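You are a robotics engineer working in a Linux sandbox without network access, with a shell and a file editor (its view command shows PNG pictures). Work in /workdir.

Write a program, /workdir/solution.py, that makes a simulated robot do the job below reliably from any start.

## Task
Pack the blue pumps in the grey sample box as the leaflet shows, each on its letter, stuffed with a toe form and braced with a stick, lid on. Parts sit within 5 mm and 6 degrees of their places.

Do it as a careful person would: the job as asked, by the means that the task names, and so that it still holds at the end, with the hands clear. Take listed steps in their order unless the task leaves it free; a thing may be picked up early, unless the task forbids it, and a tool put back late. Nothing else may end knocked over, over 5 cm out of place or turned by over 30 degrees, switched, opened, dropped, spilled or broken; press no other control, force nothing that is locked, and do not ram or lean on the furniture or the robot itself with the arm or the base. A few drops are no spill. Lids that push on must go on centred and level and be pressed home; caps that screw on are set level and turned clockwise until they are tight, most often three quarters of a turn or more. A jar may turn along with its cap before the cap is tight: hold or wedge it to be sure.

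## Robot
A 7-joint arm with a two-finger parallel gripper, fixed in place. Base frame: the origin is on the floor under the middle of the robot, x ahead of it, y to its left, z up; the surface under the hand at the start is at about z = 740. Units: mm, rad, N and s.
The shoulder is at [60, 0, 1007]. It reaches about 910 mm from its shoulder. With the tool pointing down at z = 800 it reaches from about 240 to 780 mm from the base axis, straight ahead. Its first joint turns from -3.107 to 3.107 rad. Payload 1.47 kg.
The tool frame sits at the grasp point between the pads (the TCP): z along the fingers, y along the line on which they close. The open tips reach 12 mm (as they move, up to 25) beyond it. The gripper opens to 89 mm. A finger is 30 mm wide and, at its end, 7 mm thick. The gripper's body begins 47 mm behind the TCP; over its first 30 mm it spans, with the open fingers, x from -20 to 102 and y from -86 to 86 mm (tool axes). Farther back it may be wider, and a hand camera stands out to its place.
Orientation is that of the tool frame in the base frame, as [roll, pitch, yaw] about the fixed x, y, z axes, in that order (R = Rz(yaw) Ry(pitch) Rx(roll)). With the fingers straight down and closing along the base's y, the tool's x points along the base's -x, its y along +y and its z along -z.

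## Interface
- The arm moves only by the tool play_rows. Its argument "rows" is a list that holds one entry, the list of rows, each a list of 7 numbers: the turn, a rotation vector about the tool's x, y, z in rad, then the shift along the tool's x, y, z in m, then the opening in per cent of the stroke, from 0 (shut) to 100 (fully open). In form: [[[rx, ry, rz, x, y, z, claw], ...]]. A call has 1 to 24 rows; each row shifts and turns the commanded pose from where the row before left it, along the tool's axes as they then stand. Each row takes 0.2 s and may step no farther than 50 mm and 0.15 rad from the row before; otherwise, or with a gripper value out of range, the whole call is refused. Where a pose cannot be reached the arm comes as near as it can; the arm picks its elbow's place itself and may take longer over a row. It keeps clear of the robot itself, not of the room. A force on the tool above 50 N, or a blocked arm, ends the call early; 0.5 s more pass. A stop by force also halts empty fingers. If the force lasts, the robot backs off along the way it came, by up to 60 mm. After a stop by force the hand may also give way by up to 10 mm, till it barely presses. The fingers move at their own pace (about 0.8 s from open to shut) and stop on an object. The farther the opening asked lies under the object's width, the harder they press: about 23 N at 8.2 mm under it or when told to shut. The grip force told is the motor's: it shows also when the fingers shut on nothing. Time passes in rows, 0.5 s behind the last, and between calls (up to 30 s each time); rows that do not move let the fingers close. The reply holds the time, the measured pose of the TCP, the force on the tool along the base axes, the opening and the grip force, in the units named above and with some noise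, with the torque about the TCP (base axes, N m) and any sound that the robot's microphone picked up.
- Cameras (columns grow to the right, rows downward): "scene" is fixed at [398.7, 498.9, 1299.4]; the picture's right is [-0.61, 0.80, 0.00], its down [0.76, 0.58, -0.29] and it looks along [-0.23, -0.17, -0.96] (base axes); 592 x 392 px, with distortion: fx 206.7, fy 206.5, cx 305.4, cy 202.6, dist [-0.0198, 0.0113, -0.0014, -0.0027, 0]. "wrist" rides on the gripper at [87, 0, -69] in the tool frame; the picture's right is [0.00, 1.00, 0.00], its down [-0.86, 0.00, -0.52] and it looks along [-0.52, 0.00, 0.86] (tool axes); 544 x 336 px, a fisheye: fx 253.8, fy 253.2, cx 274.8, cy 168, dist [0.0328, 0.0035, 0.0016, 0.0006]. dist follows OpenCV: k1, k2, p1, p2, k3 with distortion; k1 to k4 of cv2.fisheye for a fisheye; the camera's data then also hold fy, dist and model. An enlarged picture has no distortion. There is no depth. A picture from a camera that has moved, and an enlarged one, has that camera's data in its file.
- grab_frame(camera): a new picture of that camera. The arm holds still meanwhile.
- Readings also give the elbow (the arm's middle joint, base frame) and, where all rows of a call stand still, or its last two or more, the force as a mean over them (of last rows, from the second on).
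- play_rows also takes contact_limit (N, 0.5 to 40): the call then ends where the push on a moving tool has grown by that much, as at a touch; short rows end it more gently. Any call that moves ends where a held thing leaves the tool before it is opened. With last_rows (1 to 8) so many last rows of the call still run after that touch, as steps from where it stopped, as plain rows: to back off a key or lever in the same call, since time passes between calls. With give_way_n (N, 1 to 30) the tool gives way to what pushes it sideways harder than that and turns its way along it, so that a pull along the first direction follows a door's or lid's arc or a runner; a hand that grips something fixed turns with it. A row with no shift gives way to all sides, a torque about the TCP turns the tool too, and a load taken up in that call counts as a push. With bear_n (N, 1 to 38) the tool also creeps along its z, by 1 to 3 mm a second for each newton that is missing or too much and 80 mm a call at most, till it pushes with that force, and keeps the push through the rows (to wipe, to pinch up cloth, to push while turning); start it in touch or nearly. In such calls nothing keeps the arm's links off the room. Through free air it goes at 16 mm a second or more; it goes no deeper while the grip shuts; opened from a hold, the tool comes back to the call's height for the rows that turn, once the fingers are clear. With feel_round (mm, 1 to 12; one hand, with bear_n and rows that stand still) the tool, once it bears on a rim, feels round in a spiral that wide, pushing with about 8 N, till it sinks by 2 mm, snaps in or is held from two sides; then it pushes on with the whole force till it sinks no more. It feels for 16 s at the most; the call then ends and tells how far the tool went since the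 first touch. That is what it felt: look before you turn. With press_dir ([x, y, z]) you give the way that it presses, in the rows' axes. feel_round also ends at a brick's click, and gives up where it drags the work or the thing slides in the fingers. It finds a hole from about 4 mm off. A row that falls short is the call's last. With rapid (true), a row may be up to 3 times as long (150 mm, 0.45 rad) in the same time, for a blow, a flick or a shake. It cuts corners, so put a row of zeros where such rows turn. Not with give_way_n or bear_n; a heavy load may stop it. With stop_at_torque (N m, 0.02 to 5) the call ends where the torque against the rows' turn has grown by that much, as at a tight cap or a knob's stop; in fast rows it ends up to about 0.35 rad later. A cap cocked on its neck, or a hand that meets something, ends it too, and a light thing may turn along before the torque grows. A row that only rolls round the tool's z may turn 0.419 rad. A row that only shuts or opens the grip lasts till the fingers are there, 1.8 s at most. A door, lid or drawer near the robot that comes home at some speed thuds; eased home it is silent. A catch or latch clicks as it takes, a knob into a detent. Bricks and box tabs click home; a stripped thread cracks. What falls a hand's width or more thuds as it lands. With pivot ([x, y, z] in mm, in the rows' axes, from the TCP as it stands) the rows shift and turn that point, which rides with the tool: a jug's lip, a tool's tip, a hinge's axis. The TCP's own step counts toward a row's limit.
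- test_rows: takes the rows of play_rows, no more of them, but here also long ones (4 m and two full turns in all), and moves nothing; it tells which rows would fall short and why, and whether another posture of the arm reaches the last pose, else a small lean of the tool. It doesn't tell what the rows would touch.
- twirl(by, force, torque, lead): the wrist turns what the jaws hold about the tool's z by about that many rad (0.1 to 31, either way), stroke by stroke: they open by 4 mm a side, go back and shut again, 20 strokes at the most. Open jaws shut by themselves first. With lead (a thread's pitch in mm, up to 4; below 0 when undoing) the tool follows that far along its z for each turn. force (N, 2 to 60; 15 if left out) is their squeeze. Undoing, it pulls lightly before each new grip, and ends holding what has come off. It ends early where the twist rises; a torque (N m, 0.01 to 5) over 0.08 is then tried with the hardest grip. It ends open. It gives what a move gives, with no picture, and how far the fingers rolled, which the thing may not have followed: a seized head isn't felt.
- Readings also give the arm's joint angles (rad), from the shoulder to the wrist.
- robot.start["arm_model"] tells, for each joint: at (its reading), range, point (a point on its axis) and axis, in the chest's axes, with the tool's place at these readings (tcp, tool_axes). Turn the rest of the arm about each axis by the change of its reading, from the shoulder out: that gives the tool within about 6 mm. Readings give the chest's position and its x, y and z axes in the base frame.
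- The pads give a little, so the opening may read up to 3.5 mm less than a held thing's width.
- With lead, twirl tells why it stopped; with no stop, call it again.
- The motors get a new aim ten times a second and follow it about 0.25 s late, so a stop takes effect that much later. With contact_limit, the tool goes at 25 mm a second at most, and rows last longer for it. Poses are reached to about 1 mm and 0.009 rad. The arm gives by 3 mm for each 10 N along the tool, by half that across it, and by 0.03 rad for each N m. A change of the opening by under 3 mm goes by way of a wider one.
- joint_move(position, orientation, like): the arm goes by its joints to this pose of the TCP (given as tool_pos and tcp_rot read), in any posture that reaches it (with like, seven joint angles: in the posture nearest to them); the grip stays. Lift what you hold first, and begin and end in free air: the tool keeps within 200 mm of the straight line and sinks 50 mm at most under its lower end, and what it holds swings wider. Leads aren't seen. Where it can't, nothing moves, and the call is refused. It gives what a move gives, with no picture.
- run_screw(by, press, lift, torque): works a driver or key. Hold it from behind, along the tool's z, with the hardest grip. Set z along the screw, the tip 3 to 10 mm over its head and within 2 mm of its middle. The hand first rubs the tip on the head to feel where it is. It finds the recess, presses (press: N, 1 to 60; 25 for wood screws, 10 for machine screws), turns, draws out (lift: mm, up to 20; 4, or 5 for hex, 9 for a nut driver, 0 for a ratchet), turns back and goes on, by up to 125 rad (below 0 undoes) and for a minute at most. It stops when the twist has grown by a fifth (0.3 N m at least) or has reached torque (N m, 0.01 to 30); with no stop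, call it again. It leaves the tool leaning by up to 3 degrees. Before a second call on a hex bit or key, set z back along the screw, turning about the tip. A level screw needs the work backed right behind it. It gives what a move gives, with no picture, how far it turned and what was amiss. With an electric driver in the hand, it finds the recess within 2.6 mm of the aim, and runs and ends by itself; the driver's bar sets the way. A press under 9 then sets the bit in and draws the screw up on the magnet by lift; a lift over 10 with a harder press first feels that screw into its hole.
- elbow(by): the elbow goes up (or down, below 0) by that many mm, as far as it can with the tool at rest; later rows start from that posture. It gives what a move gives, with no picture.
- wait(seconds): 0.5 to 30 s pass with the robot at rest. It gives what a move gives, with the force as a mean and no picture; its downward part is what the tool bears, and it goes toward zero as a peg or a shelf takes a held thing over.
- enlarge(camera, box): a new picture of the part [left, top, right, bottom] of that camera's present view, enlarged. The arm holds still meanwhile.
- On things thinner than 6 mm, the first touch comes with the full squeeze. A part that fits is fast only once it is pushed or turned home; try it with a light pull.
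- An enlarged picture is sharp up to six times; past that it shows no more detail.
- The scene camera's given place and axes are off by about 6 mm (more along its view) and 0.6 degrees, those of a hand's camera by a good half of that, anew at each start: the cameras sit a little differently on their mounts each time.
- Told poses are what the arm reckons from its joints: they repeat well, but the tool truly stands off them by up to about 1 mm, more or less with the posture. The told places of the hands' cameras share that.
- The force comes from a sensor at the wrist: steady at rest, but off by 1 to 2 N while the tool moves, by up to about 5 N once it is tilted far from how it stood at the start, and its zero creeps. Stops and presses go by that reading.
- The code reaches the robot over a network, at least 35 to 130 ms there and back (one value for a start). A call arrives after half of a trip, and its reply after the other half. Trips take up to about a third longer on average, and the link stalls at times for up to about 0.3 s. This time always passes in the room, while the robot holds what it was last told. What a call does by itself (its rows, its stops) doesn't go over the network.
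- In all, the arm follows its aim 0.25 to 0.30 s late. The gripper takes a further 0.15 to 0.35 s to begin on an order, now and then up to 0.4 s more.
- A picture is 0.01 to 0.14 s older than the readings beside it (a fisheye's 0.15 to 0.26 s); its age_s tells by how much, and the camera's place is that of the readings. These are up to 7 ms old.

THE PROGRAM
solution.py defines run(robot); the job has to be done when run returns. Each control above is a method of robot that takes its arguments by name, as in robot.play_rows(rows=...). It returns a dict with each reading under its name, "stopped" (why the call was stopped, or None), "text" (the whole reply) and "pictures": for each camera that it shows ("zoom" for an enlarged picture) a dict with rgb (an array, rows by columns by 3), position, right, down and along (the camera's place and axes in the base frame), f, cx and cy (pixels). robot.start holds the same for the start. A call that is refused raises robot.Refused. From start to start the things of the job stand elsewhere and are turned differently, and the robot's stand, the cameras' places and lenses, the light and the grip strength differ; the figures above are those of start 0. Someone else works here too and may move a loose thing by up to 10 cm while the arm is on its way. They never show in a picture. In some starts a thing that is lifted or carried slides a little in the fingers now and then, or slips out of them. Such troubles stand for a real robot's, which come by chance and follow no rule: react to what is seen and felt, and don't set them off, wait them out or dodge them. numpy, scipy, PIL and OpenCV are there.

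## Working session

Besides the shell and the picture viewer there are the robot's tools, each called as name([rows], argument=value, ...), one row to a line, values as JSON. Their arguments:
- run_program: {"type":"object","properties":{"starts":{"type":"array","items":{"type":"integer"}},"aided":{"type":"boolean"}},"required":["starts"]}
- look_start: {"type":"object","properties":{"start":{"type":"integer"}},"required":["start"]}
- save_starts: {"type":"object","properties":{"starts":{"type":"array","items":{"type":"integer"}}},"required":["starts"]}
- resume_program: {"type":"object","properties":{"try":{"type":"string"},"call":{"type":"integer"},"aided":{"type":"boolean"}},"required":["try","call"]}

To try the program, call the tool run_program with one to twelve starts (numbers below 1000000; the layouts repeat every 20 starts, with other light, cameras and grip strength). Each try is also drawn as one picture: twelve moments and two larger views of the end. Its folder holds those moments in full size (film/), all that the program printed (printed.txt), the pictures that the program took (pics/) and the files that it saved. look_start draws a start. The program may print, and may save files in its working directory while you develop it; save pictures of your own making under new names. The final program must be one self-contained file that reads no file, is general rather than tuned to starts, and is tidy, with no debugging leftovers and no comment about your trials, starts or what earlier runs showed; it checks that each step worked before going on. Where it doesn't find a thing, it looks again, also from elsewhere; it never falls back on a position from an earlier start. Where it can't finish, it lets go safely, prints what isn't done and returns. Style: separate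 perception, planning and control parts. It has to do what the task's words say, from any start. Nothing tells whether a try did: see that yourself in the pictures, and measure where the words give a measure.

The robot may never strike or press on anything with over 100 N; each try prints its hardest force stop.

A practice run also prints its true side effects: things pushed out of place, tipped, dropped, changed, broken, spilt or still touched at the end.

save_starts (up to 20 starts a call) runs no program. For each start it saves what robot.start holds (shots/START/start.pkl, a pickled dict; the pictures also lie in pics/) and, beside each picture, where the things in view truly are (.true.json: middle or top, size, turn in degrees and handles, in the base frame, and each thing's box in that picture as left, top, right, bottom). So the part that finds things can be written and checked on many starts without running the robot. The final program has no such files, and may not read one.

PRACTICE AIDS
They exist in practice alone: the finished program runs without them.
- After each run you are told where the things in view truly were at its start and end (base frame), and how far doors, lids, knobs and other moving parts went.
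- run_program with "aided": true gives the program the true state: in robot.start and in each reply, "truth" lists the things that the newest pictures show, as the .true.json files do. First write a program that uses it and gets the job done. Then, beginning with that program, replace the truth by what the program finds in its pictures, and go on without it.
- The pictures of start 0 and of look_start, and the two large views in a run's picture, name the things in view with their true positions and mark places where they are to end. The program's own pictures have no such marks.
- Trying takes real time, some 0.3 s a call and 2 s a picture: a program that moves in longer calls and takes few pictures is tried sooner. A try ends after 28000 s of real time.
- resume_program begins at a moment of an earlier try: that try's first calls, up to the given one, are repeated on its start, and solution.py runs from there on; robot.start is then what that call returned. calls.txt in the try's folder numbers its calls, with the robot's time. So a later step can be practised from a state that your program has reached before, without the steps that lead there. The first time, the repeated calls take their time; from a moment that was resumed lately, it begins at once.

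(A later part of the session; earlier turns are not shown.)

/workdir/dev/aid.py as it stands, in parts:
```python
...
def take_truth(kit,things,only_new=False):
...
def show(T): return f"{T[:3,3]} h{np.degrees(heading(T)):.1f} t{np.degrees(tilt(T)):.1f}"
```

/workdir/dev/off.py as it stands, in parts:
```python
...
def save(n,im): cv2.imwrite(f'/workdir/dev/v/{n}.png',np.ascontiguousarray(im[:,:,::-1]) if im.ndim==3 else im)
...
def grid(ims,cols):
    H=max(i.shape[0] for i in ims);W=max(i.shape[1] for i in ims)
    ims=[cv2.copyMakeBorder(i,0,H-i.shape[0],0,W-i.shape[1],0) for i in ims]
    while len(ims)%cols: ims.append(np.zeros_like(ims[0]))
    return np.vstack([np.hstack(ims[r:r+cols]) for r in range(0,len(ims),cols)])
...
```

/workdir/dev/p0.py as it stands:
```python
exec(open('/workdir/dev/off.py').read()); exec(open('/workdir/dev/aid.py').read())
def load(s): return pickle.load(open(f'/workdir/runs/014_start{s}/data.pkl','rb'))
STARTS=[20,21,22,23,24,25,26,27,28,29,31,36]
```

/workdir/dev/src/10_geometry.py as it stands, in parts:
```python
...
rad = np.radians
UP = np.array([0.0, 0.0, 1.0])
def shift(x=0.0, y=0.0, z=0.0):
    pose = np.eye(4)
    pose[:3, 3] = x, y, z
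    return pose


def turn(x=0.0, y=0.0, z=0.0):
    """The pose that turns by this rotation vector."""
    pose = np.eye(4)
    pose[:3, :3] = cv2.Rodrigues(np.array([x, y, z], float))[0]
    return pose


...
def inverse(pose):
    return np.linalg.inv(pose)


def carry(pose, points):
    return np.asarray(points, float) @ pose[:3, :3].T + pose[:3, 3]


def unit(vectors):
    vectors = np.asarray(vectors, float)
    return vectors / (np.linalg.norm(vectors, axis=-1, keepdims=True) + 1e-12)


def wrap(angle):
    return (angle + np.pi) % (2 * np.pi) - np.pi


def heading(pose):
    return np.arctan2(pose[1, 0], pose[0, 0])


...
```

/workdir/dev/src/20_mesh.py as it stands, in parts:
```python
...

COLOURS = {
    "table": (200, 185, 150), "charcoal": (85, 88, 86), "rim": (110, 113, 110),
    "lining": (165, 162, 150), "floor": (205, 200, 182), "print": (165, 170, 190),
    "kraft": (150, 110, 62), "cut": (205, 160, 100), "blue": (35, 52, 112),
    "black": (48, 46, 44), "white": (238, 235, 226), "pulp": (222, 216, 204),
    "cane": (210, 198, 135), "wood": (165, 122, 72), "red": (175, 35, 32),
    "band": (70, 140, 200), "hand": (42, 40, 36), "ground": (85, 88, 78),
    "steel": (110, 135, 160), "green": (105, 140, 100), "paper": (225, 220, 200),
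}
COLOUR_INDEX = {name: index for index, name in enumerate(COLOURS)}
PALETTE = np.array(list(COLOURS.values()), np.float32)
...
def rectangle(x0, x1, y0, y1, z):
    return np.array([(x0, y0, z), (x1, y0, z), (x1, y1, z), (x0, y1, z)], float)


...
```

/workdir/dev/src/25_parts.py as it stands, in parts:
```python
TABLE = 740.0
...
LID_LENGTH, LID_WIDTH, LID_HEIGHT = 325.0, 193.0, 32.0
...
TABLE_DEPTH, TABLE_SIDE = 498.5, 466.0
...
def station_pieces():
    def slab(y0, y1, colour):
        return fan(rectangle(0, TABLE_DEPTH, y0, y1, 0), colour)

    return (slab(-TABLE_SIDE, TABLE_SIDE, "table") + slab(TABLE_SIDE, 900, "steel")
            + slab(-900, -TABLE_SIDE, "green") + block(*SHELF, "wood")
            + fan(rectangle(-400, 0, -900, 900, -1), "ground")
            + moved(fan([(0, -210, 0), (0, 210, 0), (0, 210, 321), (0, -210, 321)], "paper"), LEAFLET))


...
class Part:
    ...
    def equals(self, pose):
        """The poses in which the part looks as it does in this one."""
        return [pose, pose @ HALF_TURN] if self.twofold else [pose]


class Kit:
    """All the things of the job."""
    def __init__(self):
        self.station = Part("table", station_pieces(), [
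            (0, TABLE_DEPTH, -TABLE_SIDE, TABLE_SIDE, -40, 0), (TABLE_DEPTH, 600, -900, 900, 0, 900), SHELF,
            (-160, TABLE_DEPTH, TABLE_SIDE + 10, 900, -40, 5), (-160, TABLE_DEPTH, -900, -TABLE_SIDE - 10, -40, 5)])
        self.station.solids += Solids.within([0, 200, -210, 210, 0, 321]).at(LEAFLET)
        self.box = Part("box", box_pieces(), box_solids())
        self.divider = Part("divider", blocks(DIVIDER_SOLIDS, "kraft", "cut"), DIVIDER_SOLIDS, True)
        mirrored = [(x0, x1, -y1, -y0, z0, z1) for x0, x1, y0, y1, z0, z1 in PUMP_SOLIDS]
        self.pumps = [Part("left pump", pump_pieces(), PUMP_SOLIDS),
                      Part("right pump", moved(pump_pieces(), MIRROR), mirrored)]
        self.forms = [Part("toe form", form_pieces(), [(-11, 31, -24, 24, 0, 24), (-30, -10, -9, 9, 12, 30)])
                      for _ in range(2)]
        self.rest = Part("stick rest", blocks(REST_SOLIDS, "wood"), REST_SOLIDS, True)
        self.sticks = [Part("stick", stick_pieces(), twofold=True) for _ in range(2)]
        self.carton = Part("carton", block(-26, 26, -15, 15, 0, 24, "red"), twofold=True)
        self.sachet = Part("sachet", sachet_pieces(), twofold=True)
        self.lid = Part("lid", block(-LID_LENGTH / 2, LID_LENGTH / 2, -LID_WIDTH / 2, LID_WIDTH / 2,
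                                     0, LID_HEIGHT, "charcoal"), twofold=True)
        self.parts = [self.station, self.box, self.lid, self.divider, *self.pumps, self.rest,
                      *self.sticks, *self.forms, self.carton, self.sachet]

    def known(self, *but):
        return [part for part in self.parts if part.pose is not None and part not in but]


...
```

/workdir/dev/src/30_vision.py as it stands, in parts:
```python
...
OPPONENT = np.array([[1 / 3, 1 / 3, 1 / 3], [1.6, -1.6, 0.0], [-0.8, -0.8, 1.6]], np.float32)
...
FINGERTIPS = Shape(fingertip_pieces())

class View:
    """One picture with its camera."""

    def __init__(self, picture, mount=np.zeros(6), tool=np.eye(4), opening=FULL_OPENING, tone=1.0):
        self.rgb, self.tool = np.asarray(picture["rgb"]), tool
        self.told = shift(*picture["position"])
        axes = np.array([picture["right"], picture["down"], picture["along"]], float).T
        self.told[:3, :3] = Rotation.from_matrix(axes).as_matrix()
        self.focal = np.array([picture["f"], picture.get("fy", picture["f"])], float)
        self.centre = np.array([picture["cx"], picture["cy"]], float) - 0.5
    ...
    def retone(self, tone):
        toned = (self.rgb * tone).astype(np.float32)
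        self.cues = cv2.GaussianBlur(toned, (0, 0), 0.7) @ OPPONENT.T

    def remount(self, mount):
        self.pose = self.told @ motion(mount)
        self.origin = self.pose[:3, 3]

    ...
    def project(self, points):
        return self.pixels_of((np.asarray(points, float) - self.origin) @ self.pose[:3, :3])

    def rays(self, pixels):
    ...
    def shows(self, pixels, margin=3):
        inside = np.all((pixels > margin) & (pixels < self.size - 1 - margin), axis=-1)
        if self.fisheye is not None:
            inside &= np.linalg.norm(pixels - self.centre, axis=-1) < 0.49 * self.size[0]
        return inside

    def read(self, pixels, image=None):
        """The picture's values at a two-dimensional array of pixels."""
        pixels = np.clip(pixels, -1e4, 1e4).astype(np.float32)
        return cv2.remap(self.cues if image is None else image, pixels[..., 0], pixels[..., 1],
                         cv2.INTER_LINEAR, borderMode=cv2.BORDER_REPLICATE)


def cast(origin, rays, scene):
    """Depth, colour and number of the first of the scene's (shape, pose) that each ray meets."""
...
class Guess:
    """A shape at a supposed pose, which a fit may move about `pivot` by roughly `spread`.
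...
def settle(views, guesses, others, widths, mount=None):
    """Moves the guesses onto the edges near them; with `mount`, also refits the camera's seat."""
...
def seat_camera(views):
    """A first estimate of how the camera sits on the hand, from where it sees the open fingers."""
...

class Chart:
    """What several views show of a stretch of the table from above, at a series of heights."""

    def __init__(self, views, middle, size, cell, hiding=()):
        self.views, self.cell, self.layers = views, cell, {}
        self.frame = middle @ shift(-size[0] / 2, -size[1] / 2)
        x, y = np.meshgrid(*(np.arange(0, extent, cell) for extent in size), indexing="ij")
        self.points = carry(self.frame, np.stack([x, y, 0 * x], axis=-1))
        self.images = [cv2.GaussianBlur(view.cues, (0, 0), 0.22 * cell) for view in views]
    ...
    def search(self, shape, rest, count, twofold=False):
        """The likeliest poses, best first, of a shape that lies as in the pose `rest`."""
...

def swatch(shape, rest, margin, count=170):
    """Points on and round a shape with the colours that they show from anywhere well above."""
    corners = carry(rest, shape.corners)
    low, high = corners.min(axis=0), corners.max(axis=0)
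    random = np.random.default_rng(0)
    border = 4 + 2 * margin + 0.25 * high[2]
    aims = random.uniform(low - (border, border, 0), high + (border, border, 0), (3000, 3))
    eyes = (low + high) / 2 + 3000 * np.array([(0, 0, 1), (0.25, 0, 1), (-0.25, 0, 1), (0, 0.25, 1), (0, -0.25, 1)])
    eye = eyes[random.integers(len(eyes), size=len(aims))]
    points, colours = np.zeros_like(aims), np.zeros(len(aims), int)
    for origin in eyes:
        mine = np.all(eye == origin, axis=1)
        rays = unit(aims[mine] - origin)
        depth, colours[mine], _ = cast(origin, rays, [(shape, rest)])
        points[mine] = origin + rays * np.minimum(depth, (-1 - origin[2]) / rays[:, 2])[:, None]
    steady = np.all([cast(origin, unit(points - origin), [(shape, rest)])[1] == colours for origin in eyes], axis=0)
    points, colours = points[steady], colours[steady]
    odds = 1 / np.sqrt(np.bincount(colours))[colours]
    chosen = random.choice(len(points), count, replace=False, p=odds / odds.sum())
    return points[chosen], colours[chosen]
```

View /workdir/dev/v/a.png

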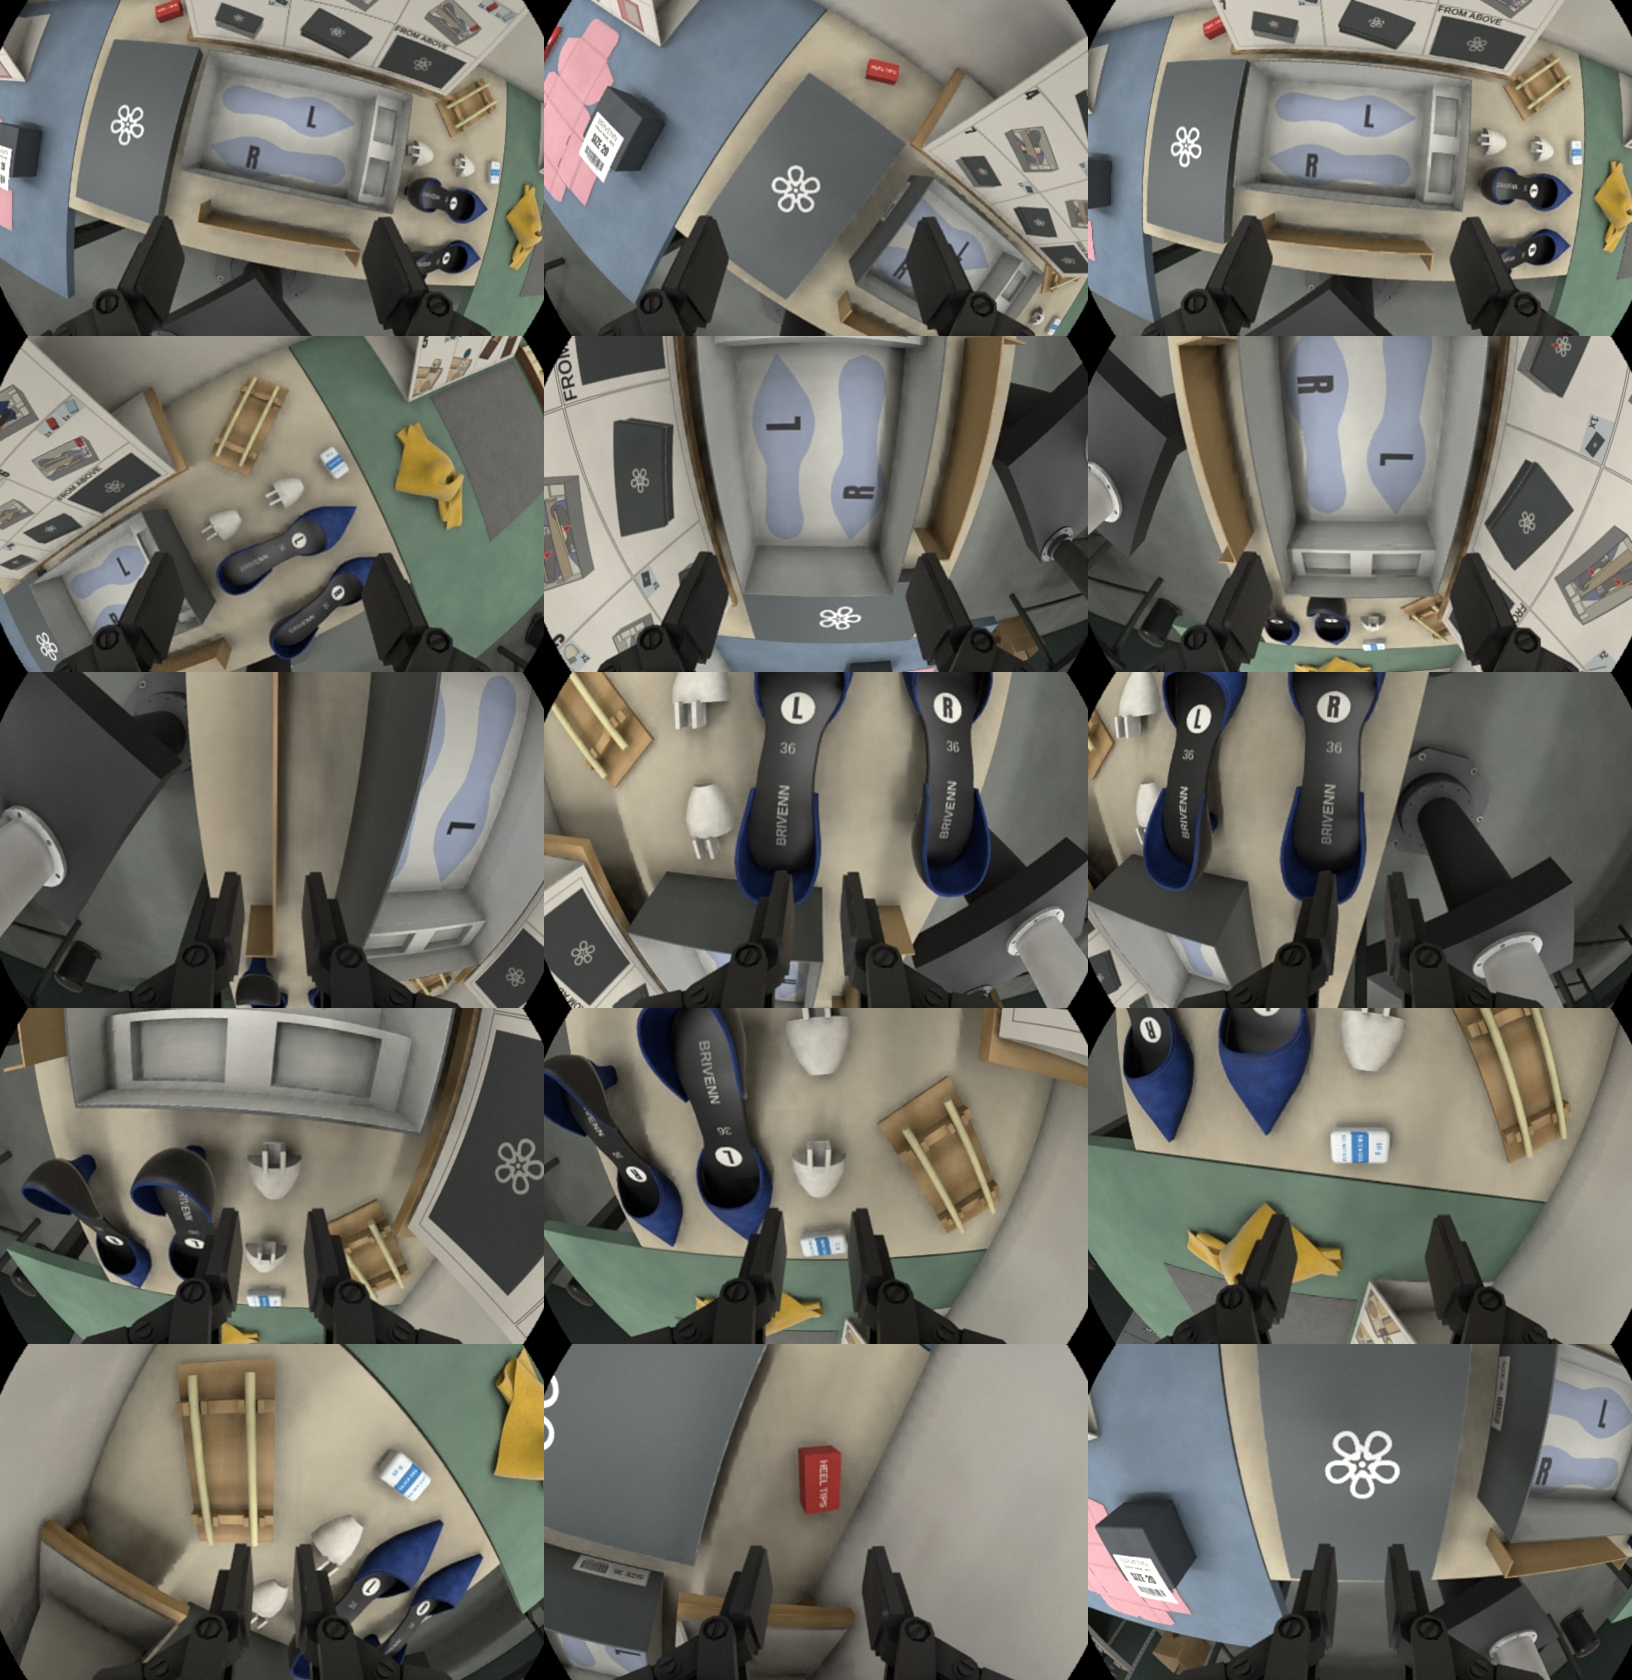

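```bash
cd /workdir; cat > /tmp/a.py <<'EOF'
exec(open('/workdir/dev/p0.py').read())
save('a',grid([load(s)['D'][0]['pic']['rgb'] for s in STARTS],3))
for s in STARTS:
    d=load(s); p=d['D'][0]['pic']; print(s,p['f'],p['fy'],p['cx'],p['cy'],p['dist']*100,show(d['poses'][0]))
EOF
python3 /tmp/a.py
```

```text
20 253.8 253.2 274.8 168.0 [3.3 0.4 0.2 0.1] [210.3 210.3 740. ] h45.0 t0.0
21 253.8 253.2 274.8 168.0 [3.3 0.4 0.2 0.1] [298.2   0.  740. ] h0.0 t0.0
22 253.8 253.2 274.8 168.0 [3.3 0.4 0.2 0.1] [298.2   0.  740. ] h0.0 t0.0
23 253.8 253.2 274.8 168.0 [3.3 0.4 0.2 0.1] [298.2   0.  740. ] h0.0 t0.0
24 253.8 253.2 274.8 168.0 [3.3 0.4 0.2 0.1] [210.3 211.3 740. ] h45.0 t0.0
25 253.8 253.2 274.8 168.0 [3.3 0.4 0.2 0.1] [210.3 210.3 740. ] h45.0 t0.0
26 253.8 253.2 274.8 168.0 [3.3 0.4 0.2 0.1] [298.2   0.  740. ] h0.0 t0.0
27 253.8 253.2 274.8 168.0 [3.3 0.4 0.2 0.1] [210.3 210.3 740. ] h45.0 t0.0
28 253.8 253.2 274.8 168.0 [3.3 0.4 0.2 0.1] [210.3 210.3 740. ] h45.0 t0.0
29 253.8 253.2 274.8 168.0 [3.3 0.4 0.2 0.1] [298.2 100.  740. ] h0.0 t0.0
31 253.8 253.2 274.8 168.0 [3.3 0.4 0.2 0.1] [198.2 100.  740. ] h0.0 t0.0
36 253.8 253.2 274.8 168.0 [3.3 0.4 0.2 0.1] [298.2   0.  740. ] h0.0 t0.0
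```

View /workdir/dev/v/a.png

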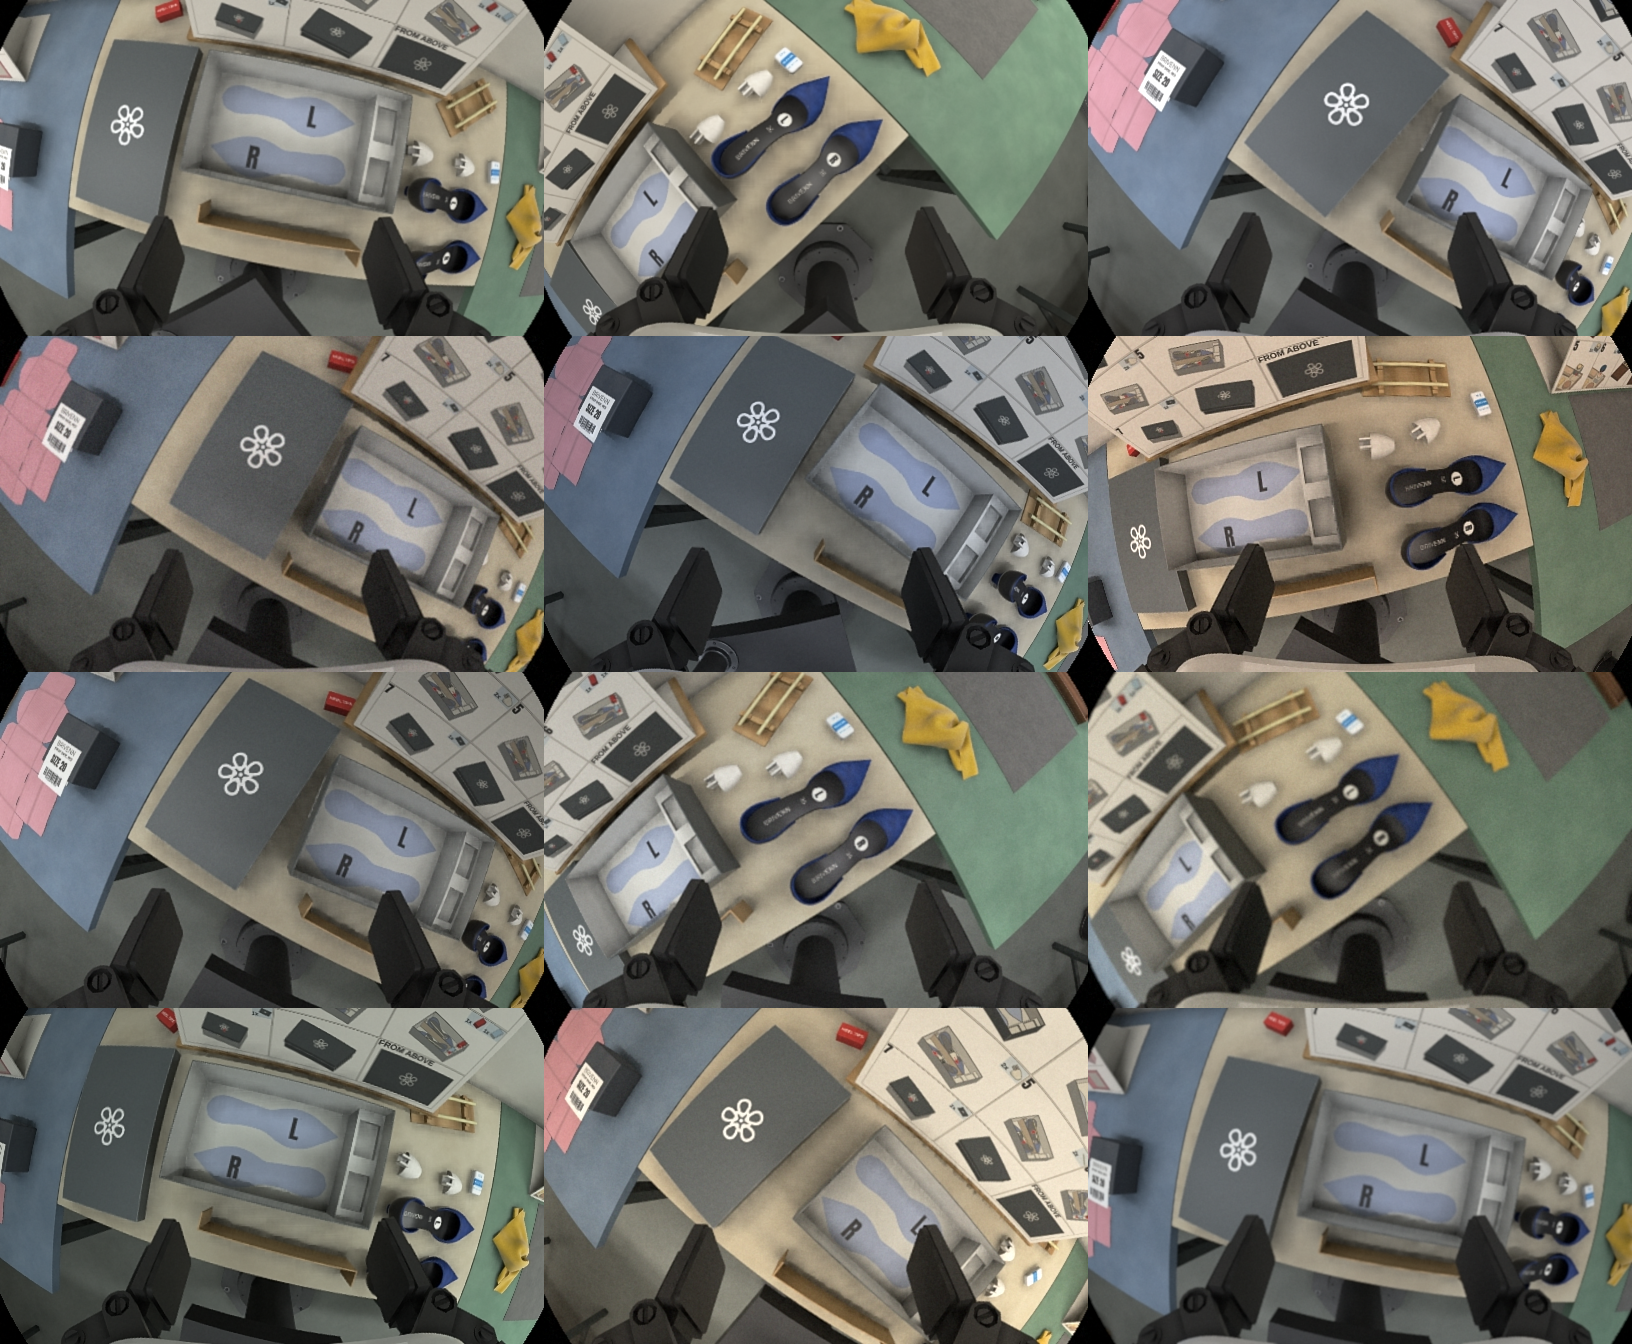

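```bash
cd /workdir; cat >> dev/p0.py <<'EOF'
import time
def mkviews(d,idx,mount=np.zeros(6),tone=1.0): return [View(d['D'][i]['pic'],mount,d['D'][i]['tool'],d['D'][i]['opening'],tone) for i in idx]
def truekit(d,upto=4):
    k=Kit()
    for e in d['D'][:upto]: take_truth(k,e['truth'])
    return k
def table_tone(views,kit):
    px=[]
    for v in views:
        P=np.stack(np.meshgrid(np.arange(4,540,8.),np.arange(4,330,8.)),-1).reshape(-1,2); P=P[v.shows(P)]
        dep,col,own=cast(v.origin,v.rays(P),[(p.shape,p.pose) for p in kit.known()]+v.hand)
        P=P[(own==0)&(col==COLOUR_INDEX['table'])].astype(int); px.append(v.rgb[P[:,1],P[:,0]])
    return [np.median(p,axis=0) if len(p)>30 else None for p in px]
EOF
cat > /tmp/a.py <<'EOF'
exec(open('/workdir/dev/p0.py').read())
ref={}
for s in STARTS:
    d=load(s); k=truekit(d); V=mkviews(d,range(6)); t=time.time()
    tt=table_tone(V,k); tone=np.array(COLOURS['table'])/np.median([x for x in tt[:4] if x is not None],axis=0)
    for v in V: v.retone(tone)
    m0=seat_camera(V[:1]); t1=time.time()-t
    for v in V: v.remount(m0)
    G=[Guess(p.shape,p.pose,[.5,.5,.2,0,0,.005]) for p in (k.box,k.lid,k.divider,*k.pumps)]+[Guess(FINGERTIPS,np.eye(4),np.zeros(6),rides=True)]
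    oth=[(p.shape,p.pose) for p in k.known(k.box,k.lid,k.divider,*k.pumps)]
    t=time.time(); m=settle(V,G,oth,(4,2.5,1.5,1,1),m0); t2=time.time()-t
    ref[s]=(m,tone)
    np.set_printoptions(precision=1); print(s,m0*[1,1,1,57,57,57],m*[1,1,1,57,57,57],[round(g.support,2) for g in G],f'{t1:.1f} {t2:.1f}',[None if x is None else int(x.mean()) for x in tt],(tone*100).round())
pickle.dump(ref,open('/workdir/dev/ref.pkl','wb'))
EOF
python3 /tmp/a.py 2>&1 | sed 's/np.float64//g'
```

```text
20 [ 0.8 -1.2  2.7  0.1 -0.1 -0.1] [ 0.9 -1.4  2.3 -0.2 -0.1 -0.2] [(0.61), (0.82), (0.72), (0.63), (0.62), (0.57)] 0.1 1.6 [148, 143, 156, 134, 133, 148] [126. 123. 115.]
21 [0.9 3.1 1.3 0.1 0.1 0. ] [ 0.5  3.6  0.4  0.3  0.2 -0.1] [(0.65), (0.77), (0.78), (0.66), (0.64), (0.56)] 0.1 1.6 [157, 145, 145, 152, 125, 139] [122. 121. 116.]
22 [ 2.7  0.9  0.9  0.   0.1 -0. ] [ 2.1  0.4 -0.2 -0.  -0.   0.1] [(0.66), (0.73), (0.76), (0.63), (0.62), (0.51)] 0.1 1.4 [145, 126, 142, 134, 130, 124] [135. 132. 119.]
23 [-1.5 -1.4 -4.6  0.   0.   0. ] [-1.4 -0.7 -6.1  0.   0.  -0. ] [(0.65), (0.71), (0.68), (0.6), (0.57), (0.51)] 0.1 1.6 [137, 142, 155, 156, 131, 130] [122. 123. 114.]
24 [3.9 0.6 3.8 0.1 0.1 0.1] [ 3.9  1.2  2.6 -0.1  0.1  0.1] [(0.7), (0.81), (0.73), (0.64), (0.64), (0.56)] 0.1 1.5 [117, 111, 129, 124, 106, 110] [161. 151. 130.]
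25 [ 1.4  1.2 -2.3  0.  -0.  -0.1] [ 2.5  2.3 -4.1  0.2 -0.3 -0. ] [(0.65), (0.76), (0.7), (0.66), (0.65), (0.56)] 0.1 1.5 [140, 148, 144, 138, 130, 127] [121. 128. 127.]
26 [-0.6 -0.8  8.9  0.1 -0.1 -0.3] [ 0.5 -0.9  8.3 -0.1 -0.4 -0.2] [(0.6), (0.65), (0.67), (0.61), (0.62), (0.59)] 0.1 1.7 [125, 133, 128, 127, 89, 109] [145. 142. 131.]
27 [ 2.5  3.8  6.7  0.   0.1 -0. ] [ 2.3  3.6  5.4 -0.   0.2  0. ] [(0.62), (0.72), (0.76), (0.66), (0.63), (0.54)] 0.1 1.5 [155, 160, 175, 155, 132, 127] [117. 114. 107.]
28 [ 2.8  0.9 -2.3 -0.   0.   0.1] [ 3.3  0.1 -3.1 -0.3 -0.2  0.3] [(0.56), (0.67), (0.68), (0.58), (0.55), (0.53)] 0.1 1.8 [147, 159, 153, 134, 100, 141] [119. 119. 117.]
29 [-2.5  0.6  0.3  0.   0.   0.1] [-2.8  1.4 -0.7  0.1  0.4  0.1] [(0.66), (0.82), (0.75), (0.64), (0.66), (0.53)] 0.1 1.7 [129, 111, 133, 148, 101, 148] [144. 136. 127.]
31 [ 1.1 -0.7  6.   0.1  0.  -0. ] [ 1.2 -0.1  4.5  0.1  0.1 -0.1] [(0.67), (0.83), (0.68), (0.63), (0.63), (0.56)] 0.1 1.3 [150, 151, 164, 160, 124, 146] [114. 116. 114.]
36 [-1.4  2.8  4.9  0.1 -0.2 -0.2] [-0.3  4.5  2.6  0.4 -0.5 -0.2] [(0.59), (0.79), (0.64), (0.59), (0.56), (0.48)] 0.1 1.5 [136, 122, 134, 126, 112, 121] [144. 139. 127.]
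```

```bash
cd /workdir; cat > /tmp/a.py <<'EOF'
exec(open('/workdir/dev/p0.py').read())
np.set_printoptions(precision=1)
for s in STARTS:
    d=load(s); k=truekit(d); V=mkviews(d,range(4),tone=1.25); t=time.time()
    m0=seat_camera(V[:1])
    for v in V: v.remount(m0)
    C=Chart(V[:1],shift(60,0,TABLE),(1300,1300),14)
    out=[]
    for part in (k.box,k.station):
        t=time.time()
        ps=C.search(part.shape,np.eye(4),3)
        out.append(' | '.join(show(inverse(part.pose)@p)[:-5] for p in ps)+f' {time.time()-t:.1f}')
    print(s,*out,sep='\n   ')
EOF
python3 /tmp/a.py 2>&1 | sed 's/np.float64//g'
```

```text
20
   [-9.2  4.9  0. ] h-1.9 | [-543.8 -351.4    0. ] h-161.8 | [10.6  4.9  0. ] h178.2 0.2
   [409.7 -62.2   0. ] h42.2 | [201.8  46.7   0. ] h4.2 | [-550.6  165.5    0. ] h-49.0 0.6
21
   [-15.   8.   0.] h-176.7 | [-29.  22.   0.] h-3.6 | [-29.  36.   0.] h-136.8 0.1
   [ -62.2 -538.     0. ] h-22.3 | [ 399.8 -244.     0. ] h-64.5 | [-174.2   78.     0. ] h-170.0 0.6
22
   [-3.9 10.5  0. ] h-96.2 | [166.1  20.8   0. ] h-89.5 | [-3.9 10.5  0. ] h-2.9 0.1
   [371.8 232.    0. ] h61.9 | [-496.2  190.     0. ] h-25.1 | [-832.2  638.     0. ] h-63.1 0.6
23
   [-12.5   6.9   0. ] h-94.2 | [-556.2   58.9    0. ] h99.3 | [142.1  10.1   0. ] h-94.2 0.1
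   [287.8 344.    0. ] h53.5 | [-20.2 638.    0. ] h14.1 | [-468.2  190.     0. ] h-25.1 0.6
24
   [-17.8  11.4   0. ] h5.1 | [-6.7  2.7  0. ] h178.6 | [91.5 14.8  0. ] h-101.5 0.1
   [270.4  95.5   0. ] h23.9 | [-660.2   75.7    0. ] h-28.1 | [-462.2  372.6    0. ] h-85.6 0.6
25
   [-5.9  2.3  0. ] h3.1 | [-25.6   0.6   0. ] h-90.2 | [13.8  4.1  0. ] h169.9 0.1
   [ 142.4 -270.1    0. ] h5.7 | [587.8 -22.6   0. ] h26.8 | [290.9 155.6   0. ] h-22.5 0.6
26
   [30.1  5.9  0. ] h-98.2 | [-510.6   81.9    0. ] h95.3 | [-11.5  11.7   0. ] h-4.9 0.1
   [399.8 372.    0. ] h52.1 | [ -6.2 512.    0. ] h14.1 | [-860.2  400.     0. ] h-49.0 0.6
27
   [-47.   12.3   0. ] h-90.5 | [-27.2  11.6   0. ] h-177.1 | [-7.4 10.9  0. ] h2.7 0.1
   [ 419.6 -190.9    0. ] h-57.5 | [-540.7   36.8    0. ] h-129.2 | [  73.1 -280.     0. ] h-14.0 0.5
28
   [-13.3   1.9   0. ] h-0.3 | [6.4 0.1 0. ] h179.9 | [-52.8   5.3   0. ] h-100.2 0.1
   [ 261.2 -210.7    0. ] h-38.0 | [-540.7   56.6    0. ] h-130.6 | [ 290.9 -398.8    0. ] h4.2 0.6
29
   [-15.   -0.7   0. ] h8.8 | [-28.8  13.5   0. ] h-91.2 | [-1. -1.  0.] h-177.7 0.1
   [273.8  90.    0. ] h12.7 | [147.8 524.    0. ] h19.7 | [329.8 230.    0. ] h-27.9 0.6
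31
   [-13.4   2.4   0. ] h10.1 | [-56.8  11.2   0. ] h-96.5 | [-13.4   2.4   0. ] h-176.4 0.1
   [ 37.8 -50.    0. ] h15.5 | [499.8 538.    0. ] h78.8 | [ 37.8 510.    0. ] h15.5 0.5
36
   [-21.  -3.   0.] h3.1 | [-21.  25.   0.] h96.7 | [-21.  25.   0.] h-90.2 0.1
   [189.8 330.    0. ] h2.8 | [371.8 -62.    0. ] h15.5 | [399.8 400.    0. ] h-36.4 0.6
```

```bash
cd /workdir; cat > /tmp/a.py <<'EOF'
exec(open('/workdir/dev/p0.py').read())
ref=pickle.load(open('dev/ref.pkl','rb')); S={}
for s in STARTS:
    d=load(s); k=truekit(d); m,tone=ref[s]; V=mkviews(d,range(4),m,tone)
    for v in V:
        P=np.stack(np.meshgrid(np.arange(2,542,2.),np.arange(2,334,2.)),-1); sh=P.shape[:2]; P=P.reshape(-1,2)
        dep,col,own=cast(v.origin,v.rays(P),[(p.shape,p.pose) for p in k.known()]+v.hand)
        key=(own*100+col).reshape(sh).astype(np.float32); ok=(cv2.erode(key,np.ones((2,2)))==cv2.dilate(key,np.ones((2,2)))).ravel()&v.shows(P)&(own>=0)&(v.rays(P)[:,2]<-.5)
        rgb=cv2.GaussianBlur(v.rgb.astype(np.float32),(0,0),1)[P[:,1].astype(int),P[:,0].astype(int)]*tone
        names=[p.name for p in k.known()]+['hand']
        for kk in np.unique(key.ravel()[ok]):
            S.setdefault((names[int(kk)//100].replace('left ','').replace('right ',''),list(COLOURS)[int(kk)%100]),[]).append(rgb[ok&(key.ravel()==kk)])
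np.set_printoptions(precision=2)
for key,L in S.items():
    a=np.vstack(L); l=np.log(a+15); f=np.c_[l.mean(1),l[:,0]-l[:,1],l[:,2]-(l[:,0]+l[:,1])/2]
    print(f'{key[0]:11s}{key[1]:9s}',len(a),np.median(a,0).round().astype(int),COLOURS[key[1]],(np.diff(np.percentile(f,[16,84],axis=0),axis=0)/2)[0])
EOF
python3 /tmp/a.py 2>&1 | sed 's/np.float64//g'
```

```text
table      table     310841 [202 187 151] (200, 185, 150) [0.16 0.01 0.02]
table      wood      17570 [155 135  99] (165, 122, 72) [0.19 0.08 0.15]
table      ground    201767 [131 142 124] (85, 88, 78) [0.28 0.09 0.1 ]
table      steel     151224 [134 148 153] (110, 135, 160) [0.17 0.04 0.05]
table      green     149093 [136 151 117] (105, 140, 100) [0.14 0.11 0.1 ]
table      paper     221046 [218 209 183] (225, 220, 200) [0.45 0.02 0.03]
box        lining    52231 [157 154 138] (165, 162, 150) [0.17 0.01 0.01]
box        floor     57140 [192 188 168] (205, 200, 182) [0.2  0.   0.01]
box        print     46926 [178 184 191] (165, 170, 190) [0.13 0.01 0.02]
lid        charcoal  148619 [121 123 115] (85, 88, 86) [0.13 0.01 0.01]
divider    kraft     9158 [117  93  58] (150, 110, 62) [0.14 0.01 0.03]
pump       blue      9395 [ 56  72 115] (35, 52, 112) [0.29 0.08 0.13]
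pump       black     27670 [67 65 61] (48, 46, 44) [0.43 0.01 0.04]
pump       white     1038 [216 211 189] (238, 235, 226) [0.23 0.01 0.02]
stick rest wood      14662 [176 143  95] (165, 122, 72) [0.14 0.02 0.03]
stick      cane      1253 [218 198 139] (210, 198, 135) [0.12 0.02 0.03]
toe form   lining    593 [161 155 135] (165, 162, 150) [0.14 0.01 0.01]
toe form   pulp      5697 [254 244 215] (222, 216, 204) [0.12 0.01 0.02]
carton     red       2800 [195  75  63] (175, 35, 32) [0.26 0.18 0.09]
sachet     white     1773 [256 259 244] (238, 235, 226) [0.16 0.03 0.05]
sachet     band      383 [131 185 222] (70, 140, 200) [0.1  0.07 0.08]
hand       hand      243007 [56 54 47] (42, 40, 36) [0.51 0.02 0.02]
box        charcoal  13591 [76 75 67] (85, 88, 86) [0.14 0.02 0.03]
toe form   white     5 [235 226 202] (238, 235, 226) [0.03 0.01 0.02]
```

```bash
cd /workdir; python3 - <<'EOF'
import re
p='dev/src/20_mesh.py'; s=open(p).read()
a=s.index('COLOURS = {'); b=s.index('COLOUR_INDEX')
s=s[:a]+'''COLOURS = {
    "table": (202, 187, 151), "charcoal": (76, 75, 67), "slate": (121, 123, 115), "rim": (121, 123, 115),
    "lining": (157, 154, 138), "floor": (192, 188, 168), "print": (178, 184, 191),
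    "kraft": (117, 93, 58), "cut": (205, 160, 100), "blue": (50, 68, 120),
    "black": (62, 60, 56), "white": (245, 243, 226), "pulp": (245, 236, 208),
    "cane": (218, 198, 139), "wood": (176, 143, 95), "red": (190, 60, 50),
    "band": (120, 180, 222), "hand": (50, 48, 42), "ground": (85, 88, 78),
    "steel": (110, 135, 160), "green": (105, 140, 100), "paper": (218, 209, 183),
}
'''+s[b:]
open(p,'w').write(s)
p='dev/src/25_parts.py'; s=open(p).read()
s=s.replace('slab(TABLE_SIDE, 900, "steel")','slab(TABLE_SIDE, 560, "steel")').replace('slab(-900, -TABLE_SIDE, "green")','slab(-560, -TABLE_SIDE, "green")').replace('rectangle(-400, 0, -900, 900, -1)','rectangle(-90, 0, -TABLE_SIDE, TABLE_SIDE, 0)')
s=s.replace('0, LID_HEIGHT, "charcoal")','0, LID_HEIGHT, "charcoal", "slate")')
open(p,'w').write(s)
EOF
python3 /tmp/a.py 2>&1 | grep ^table
cat > /tmp/b.py <<'EOF'
exec(open('/workdir/dev/p0.py').read())
ref=pickle.load(open('dev/ref.pkl','rb')); np.set_printoptions(precision=3)
def f(a): l=np.log(a+15.); return np.array([l.mean(),l[0]-l[1],l[2]-(l[0]+l[1])/2])
for s in STARTS:
    d=load(s); m,tone=ref[s]; v=mkviews(d,[0],m,tone)[0]
    P=np.stack(np.meshgrid(np.arange(2,542,3.),np.arange(2,334,3.)),-1).reshape(-1,2); P=P[v.shows(P)]
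    own=cast(v.origin,v.rays(P),[(FINGERTIPS,v.tool)])[2]; Q=P[own==0].astype(int); P=P.astype(int)
    sm=cv2.GaussianBlur(v.rgb.astype(np.float32),(0,0),1.5)*tone
    A=sm[P[:,1],P[:,0]]; F=np.array([f(a) for a in A])
    print(s,f(np.median(sm[Q[:,1],Q[:,0]],0)),np.median(F,0),np.median(F[F[:,0]>np.median(F[:,0])],0), f(1/tone*170))
EOF
python3 /tmp/b.py
```

```text
table      table     310841 [202 187 151] (202, 187, 151) [0.16 0.01 0.02]
table      wood      17570 [155 135  99] (176, 143, 95) [0.19 0.08 0.15]
table      ground    63210 [101 102  91] (85, 88, 78) [0.49 0.01 0.02]
table      steel     58432 [138 153 158] (110, 135, 160) [0.1  0.01 0.01]
table      green     57241 [131 154 121] (105, 140, 100) [0.11 0.01 0.01]
table      paper     221046 [218 209 183] (218, 209, 183) [0.45 0.02 0.03]
20 [ 4.103  0.034 -0.126] [ 5.055  0.022 -0.114] [ 5.235  0.03  -0.133] [ 5.043 -0.021  0.071]
21 [ 4.108  0.038 -0.132] [ 5.063  0.018 -0.119] [ 5.22   0.027 -0.129] [ 5.057 -0.005  0.044]
22 [ 4.213  0.031 -0.124] [ 5.082  0.016 -0.109] [ 5.322  0.027 -0.124] [ 4.993 -0.022  0.103]
23 [ 4.027  0.028 -0.121] [ 4.927  0.01  -0.103] [ 5.169  0.03  -0.138] [5.06  0.008 0.065]
24 [ 4.148  0.028 -0.117] [ 5.033  0.015 -0.11 ] [ 5.286  0.03  -0.131] [ 4.874 -0.054  0.158]
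25 [ 4.114  0.051 -0.151] [ 5.016  0.033 -0.135] [ 5.275  0.044 -0.151] [ 5.015  0.052 -0.013]
26 [ 4.116  0.025 -0.117] [ 5.028  0.012 -0.106] [ 5.256  0.022 -0.117] [ 4.921 -0.023  0.082]
27 [ 4.094  0.031 -0.109] [ 4.968  0.022 -0.109] [ 5.175  0.036 -0.125] [ 5.114 -0.02   0.07 ]
28 [ 4.027  0.03  -0.125] [ 4.922  0.02  -0.112] [ 5.163  0.037 -0.133] [5.065 0.002 0.015]
29 [ 4.044  0.025 -0.123] [ 4.97   0.017 -0.123] [ 5.24   0.038 -0.149] [ 4.946 -0.05   0.089]
31 [ 4.161  0.033 -0.12 ] [ 5.072  0.025 -0.123] [ 5.31   0.038 -0.138] [5.095 0.016 0.007]
36 [ 4.115  0.031 -0.115] [ 5.069  0.021 -0.112] [ 5.297  0.04  -0.144] [ 4.94  -0.03   0.099]
```

```bash
cd /workdir; python3 - <<'EOF'
p='dev/src/20_mesh.py'; s=open(p).read()
s=s.replace('"hand": (50, 48, 42), "ground": (85, 88, 78)','"hand": (49, 47, 39), "ground": (90, 91, 81)').replace('"steel": (110, 135, 160), "green": (105, 140, 100)','"steel": (138, 153, 158), "green": (131, 154, 121)')
open(p,'w').write(s)
p='dev/src/30_vision.py'; s=open(p).read()
s=s.replace('''class View:
    """One picture''','''def tint(rgb):
    """Logarithms of the brightness and of two colour ratios; shade changes only the first."""
    logs = np.log(np.asarray(rgb, np.float32) + 15)
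    return logs @ np.array([[1 / 3, 1, -0.5], [1 / 3, -1, -0.5], [1 / 3, 0, 1]], np.float32)


TINTS = tint(PALETTE)
TINT_SPREADS = np.hypot((0.25, 0.022, 0.034), 0.3 * (TINTS - tint(COLOURS["floor"])) * (0.6, 1, 1))


def likeness(tints, colours):
    """From 0 to 1, how well tints agree with colours of the palette."""
    misfit = np.sum(((tints - TINTS[colours]) / TINT_SPREADS[colours]) ** 2, axis=-1)
    return (1 / (1 + (misfit / 4) ** 2)).astype(np.float32)


class View:
    """One picture''')
s=s.replace('''        self.cues = cv2.GaussianBlur(toned, (0, 0), 0.7) @ OPPONENT.T
''','''        self.cues = cv2.GaussianBlur(toned, (0, 0), 0.7) @ OPPONENT.T
        self.tints = tint(cv2.GaussianBlur(toned, (0, 0), 1.0))
''')
s=s.replace('''    def read(self, pixels, image=None):''','''    def lattice(self, step):
        """Evenly spaced pixels, in rows and columns."""
        return np.stack(np.meshgrid(*(np.arange(step / 2, n, step) for n in self.size)), axis=-1)

    def read(self, pixels, image=None):''')
a=s.index('class Chart:'); b=s.index('def swatch')
s=s[:a]+'''def white_balance(view):
    """Gains for red, green and blue that give the open fingers their known colour."""
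    pixels = view.lattice(3).reshape(-1, 2)
    pixels = pixels[cast(view.origin, view.rays(pixels), [(FINGERTIPS, view.tool)])[2] == 0]
    smooth = cv2.GaussianBlur(view.rgb.astype(np.float32), (0, 0), 1.5)
    return COLOURS["hand"] / np.median(view.read(pixels[None], smooth)[0], axis=0)


class Chart:
    """What several views show of a stretch of the table from above, at a series of heights."""

    UNSEEN = 0.3

    def __init__(self, views, middle, size, cell, hiding=()):
        self.views, self.cell = views, cell
        self.frame = middle @ shift(-size[0] / 2, -size[1] / 2)
        x, y = np.meshgrid(*(np.arange(0, extent, cell) for extent in size), indexing="ij")
        self.points = carry(self.frame, np.stack([x, y, 0 * x], axis=-1))
        self.open = [self._open_pixels(view, [*view.hand, *hiding]) for view in views]
        self.layers = {}

    @staticmethod
    def _open_pixels(view, hiding):
        pixels = view.lattice(4)
        free = cast(view.origin, view.rays(pixels.reshape(-1, 2)), hiding)[2].reshape(pixels.shape[:2]) < 0
        return cv2.resize((free & view.shows(pixels)).astype(np.float32), tuple(view.size.tolist()))

    def evidence(self, level, colour):
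        """How much each cell of a level looks like a colour; steep views count most."""
        if level not in self.layers:
            points, self.layers[level] = self.points + 10 * level * UP, []
            for view, free in zip(self.views, self.open):
                pixels = view.project(points)
                weight = unit(view.origin - points)[..., 2].clip(0) ** 6 * view.shows(pixels)
                weight *= view.read(pixels, free) > 0.99
                self.layers[level].append((weight.astype(np.float32), view.read(pixels, view.tints)))
        layer = self.layers[level]
        return ((sum(weight * likeness(tints, colour) for weight, tints in layer) + 0.003 * self.UNSEEN)
                / (sum(weight for weight, _ in layer) + 0.003))

    def search(self, shape, rest, count, twofold=False):
        """The likeliest poses, best first, of a shape that lies as in the pose `rest`."""
        points, colours = swatch(shape, rest, self.cell)
        reach = np.linalg.norm(points[:, :2], axis=1).max()
        pad, (rows, columns) = int(reach / self.cell) + 2, self.points.shape[:2]
        keys = list(zip(np.rint(points[:, 2] / 10).astype(int), colours))
        padded = {key: np.pad(self.evidence(*key), pad, constant_values=self.UNSEEN) for key in set(keys)}
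        angles = np.arange(0, np.pi * (2 - twofold), min(rad(15), 2 * self.cell / reach))
        scores = np.zeros((len(angles), rows, columns), np.float32)
        for angle, score in zip(angles, scores):
            cells = np.rint(carry(turn(z=angle), points)[:, :2] / self.cell).astype(int) + pad
            for (i, j), key in zip(cells, keys):
                score += padded[key][i:i + rows, j:j + columns]
        poses = []
        for _ in range(count):
            k, i, j = np.unravel_index(scores.argmax(), scores.shape)
            poses.append(self.frame @ shift(i * self.cell, j * self.cell) @ turn(z=angles[k]) @ rest)
            self.last = getattr(self, 'last', []) + [scores.max() / len(points)]
            near = int(np.ceil(0.3 * reach / self.cell))
            alike = np.abs(wrap((angles - angles[k]) * (1 + twofold))) < rad(35) * (1 + twofold)
            scores[alike, max(i - near, 0):i + near + 1, max(j - near, 0):j + near + 1] = -1
        return poses


'''+s[b:]
s=s.replace("border = 4 + 2 * margin + 0.25 * high[2]","border = 4 + 2 * margin + 0.25 * high[2] if shape.radius < 300 else 0")
open(p,'w').write(s)
EOF
cat > /tmp/a.py <<'EOF'
exec(open('/workdir/dev/p0.py').read())
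np.set_printoptions(precision=0)
def err(p,part): return min((inverse(q)@p for q in part.equals(part.pose)),key=lambda e:abs(heading(e)))
def sh(e): return f'{e[0,3]:.0f},{e[1,3]:.0f},{np.degrees(heading(e)):.0f}'
for s in STARTS:
    d=load(s); k=truekit(d); V=mkviews(d,range(4),tone=1.25); t=time.time()
    m0=seat_camera(V[:1]); tone=white_balance(V[0])
    for v in V: v.remount(m0); v.retone(tone)
    C=Chart(V[:1],shift(60,0,TABLE),(1000,1000),14)
    ps=C.search(k.station.shape,np.eye(4),2); o=[' | '.join(sh(err(p,k.station)) for p in ps)+str((np.array(C.last)*100).round())]
    print(s,*o,f'{time.time()-t:.1f}')
EOF
python3 /tmp/a.py 2>&1 | sed 's/np.float64//g'
```

```text
20 -32,-221,-6 | -71,96,5[39. 36.] 0.2
21 46,74,-27 | -108,-10,10[39. 39.] 0.2
22 256,368,-54 | -38,326,-105[37. 37.] 0.2
23 60,298,-108 | 4,-10,12[37. 37.] 0.2
24 -62,-172,-4 | -201,46,-53[37. 37.] 0.2
25 -41,-389,-4 | 107,37,-45[37. 36.] 0.3
26 -10,-80,12 | -24,480,-147[36. 36.] 0.3
27 8,-478,9 | 77,86,-33[37. 37.] 0.2
28 -140,27,1 | -220,-270,54[38. 37.] 0.2
29 46,170,-27 | -66,310,-103[38. 37.] 0.3
31 6,282,-95 | 356,142,-128[40. 37.] 0.2
36 -206,-94,10 | 242,-94,-170[37. 36.] 0.3
```

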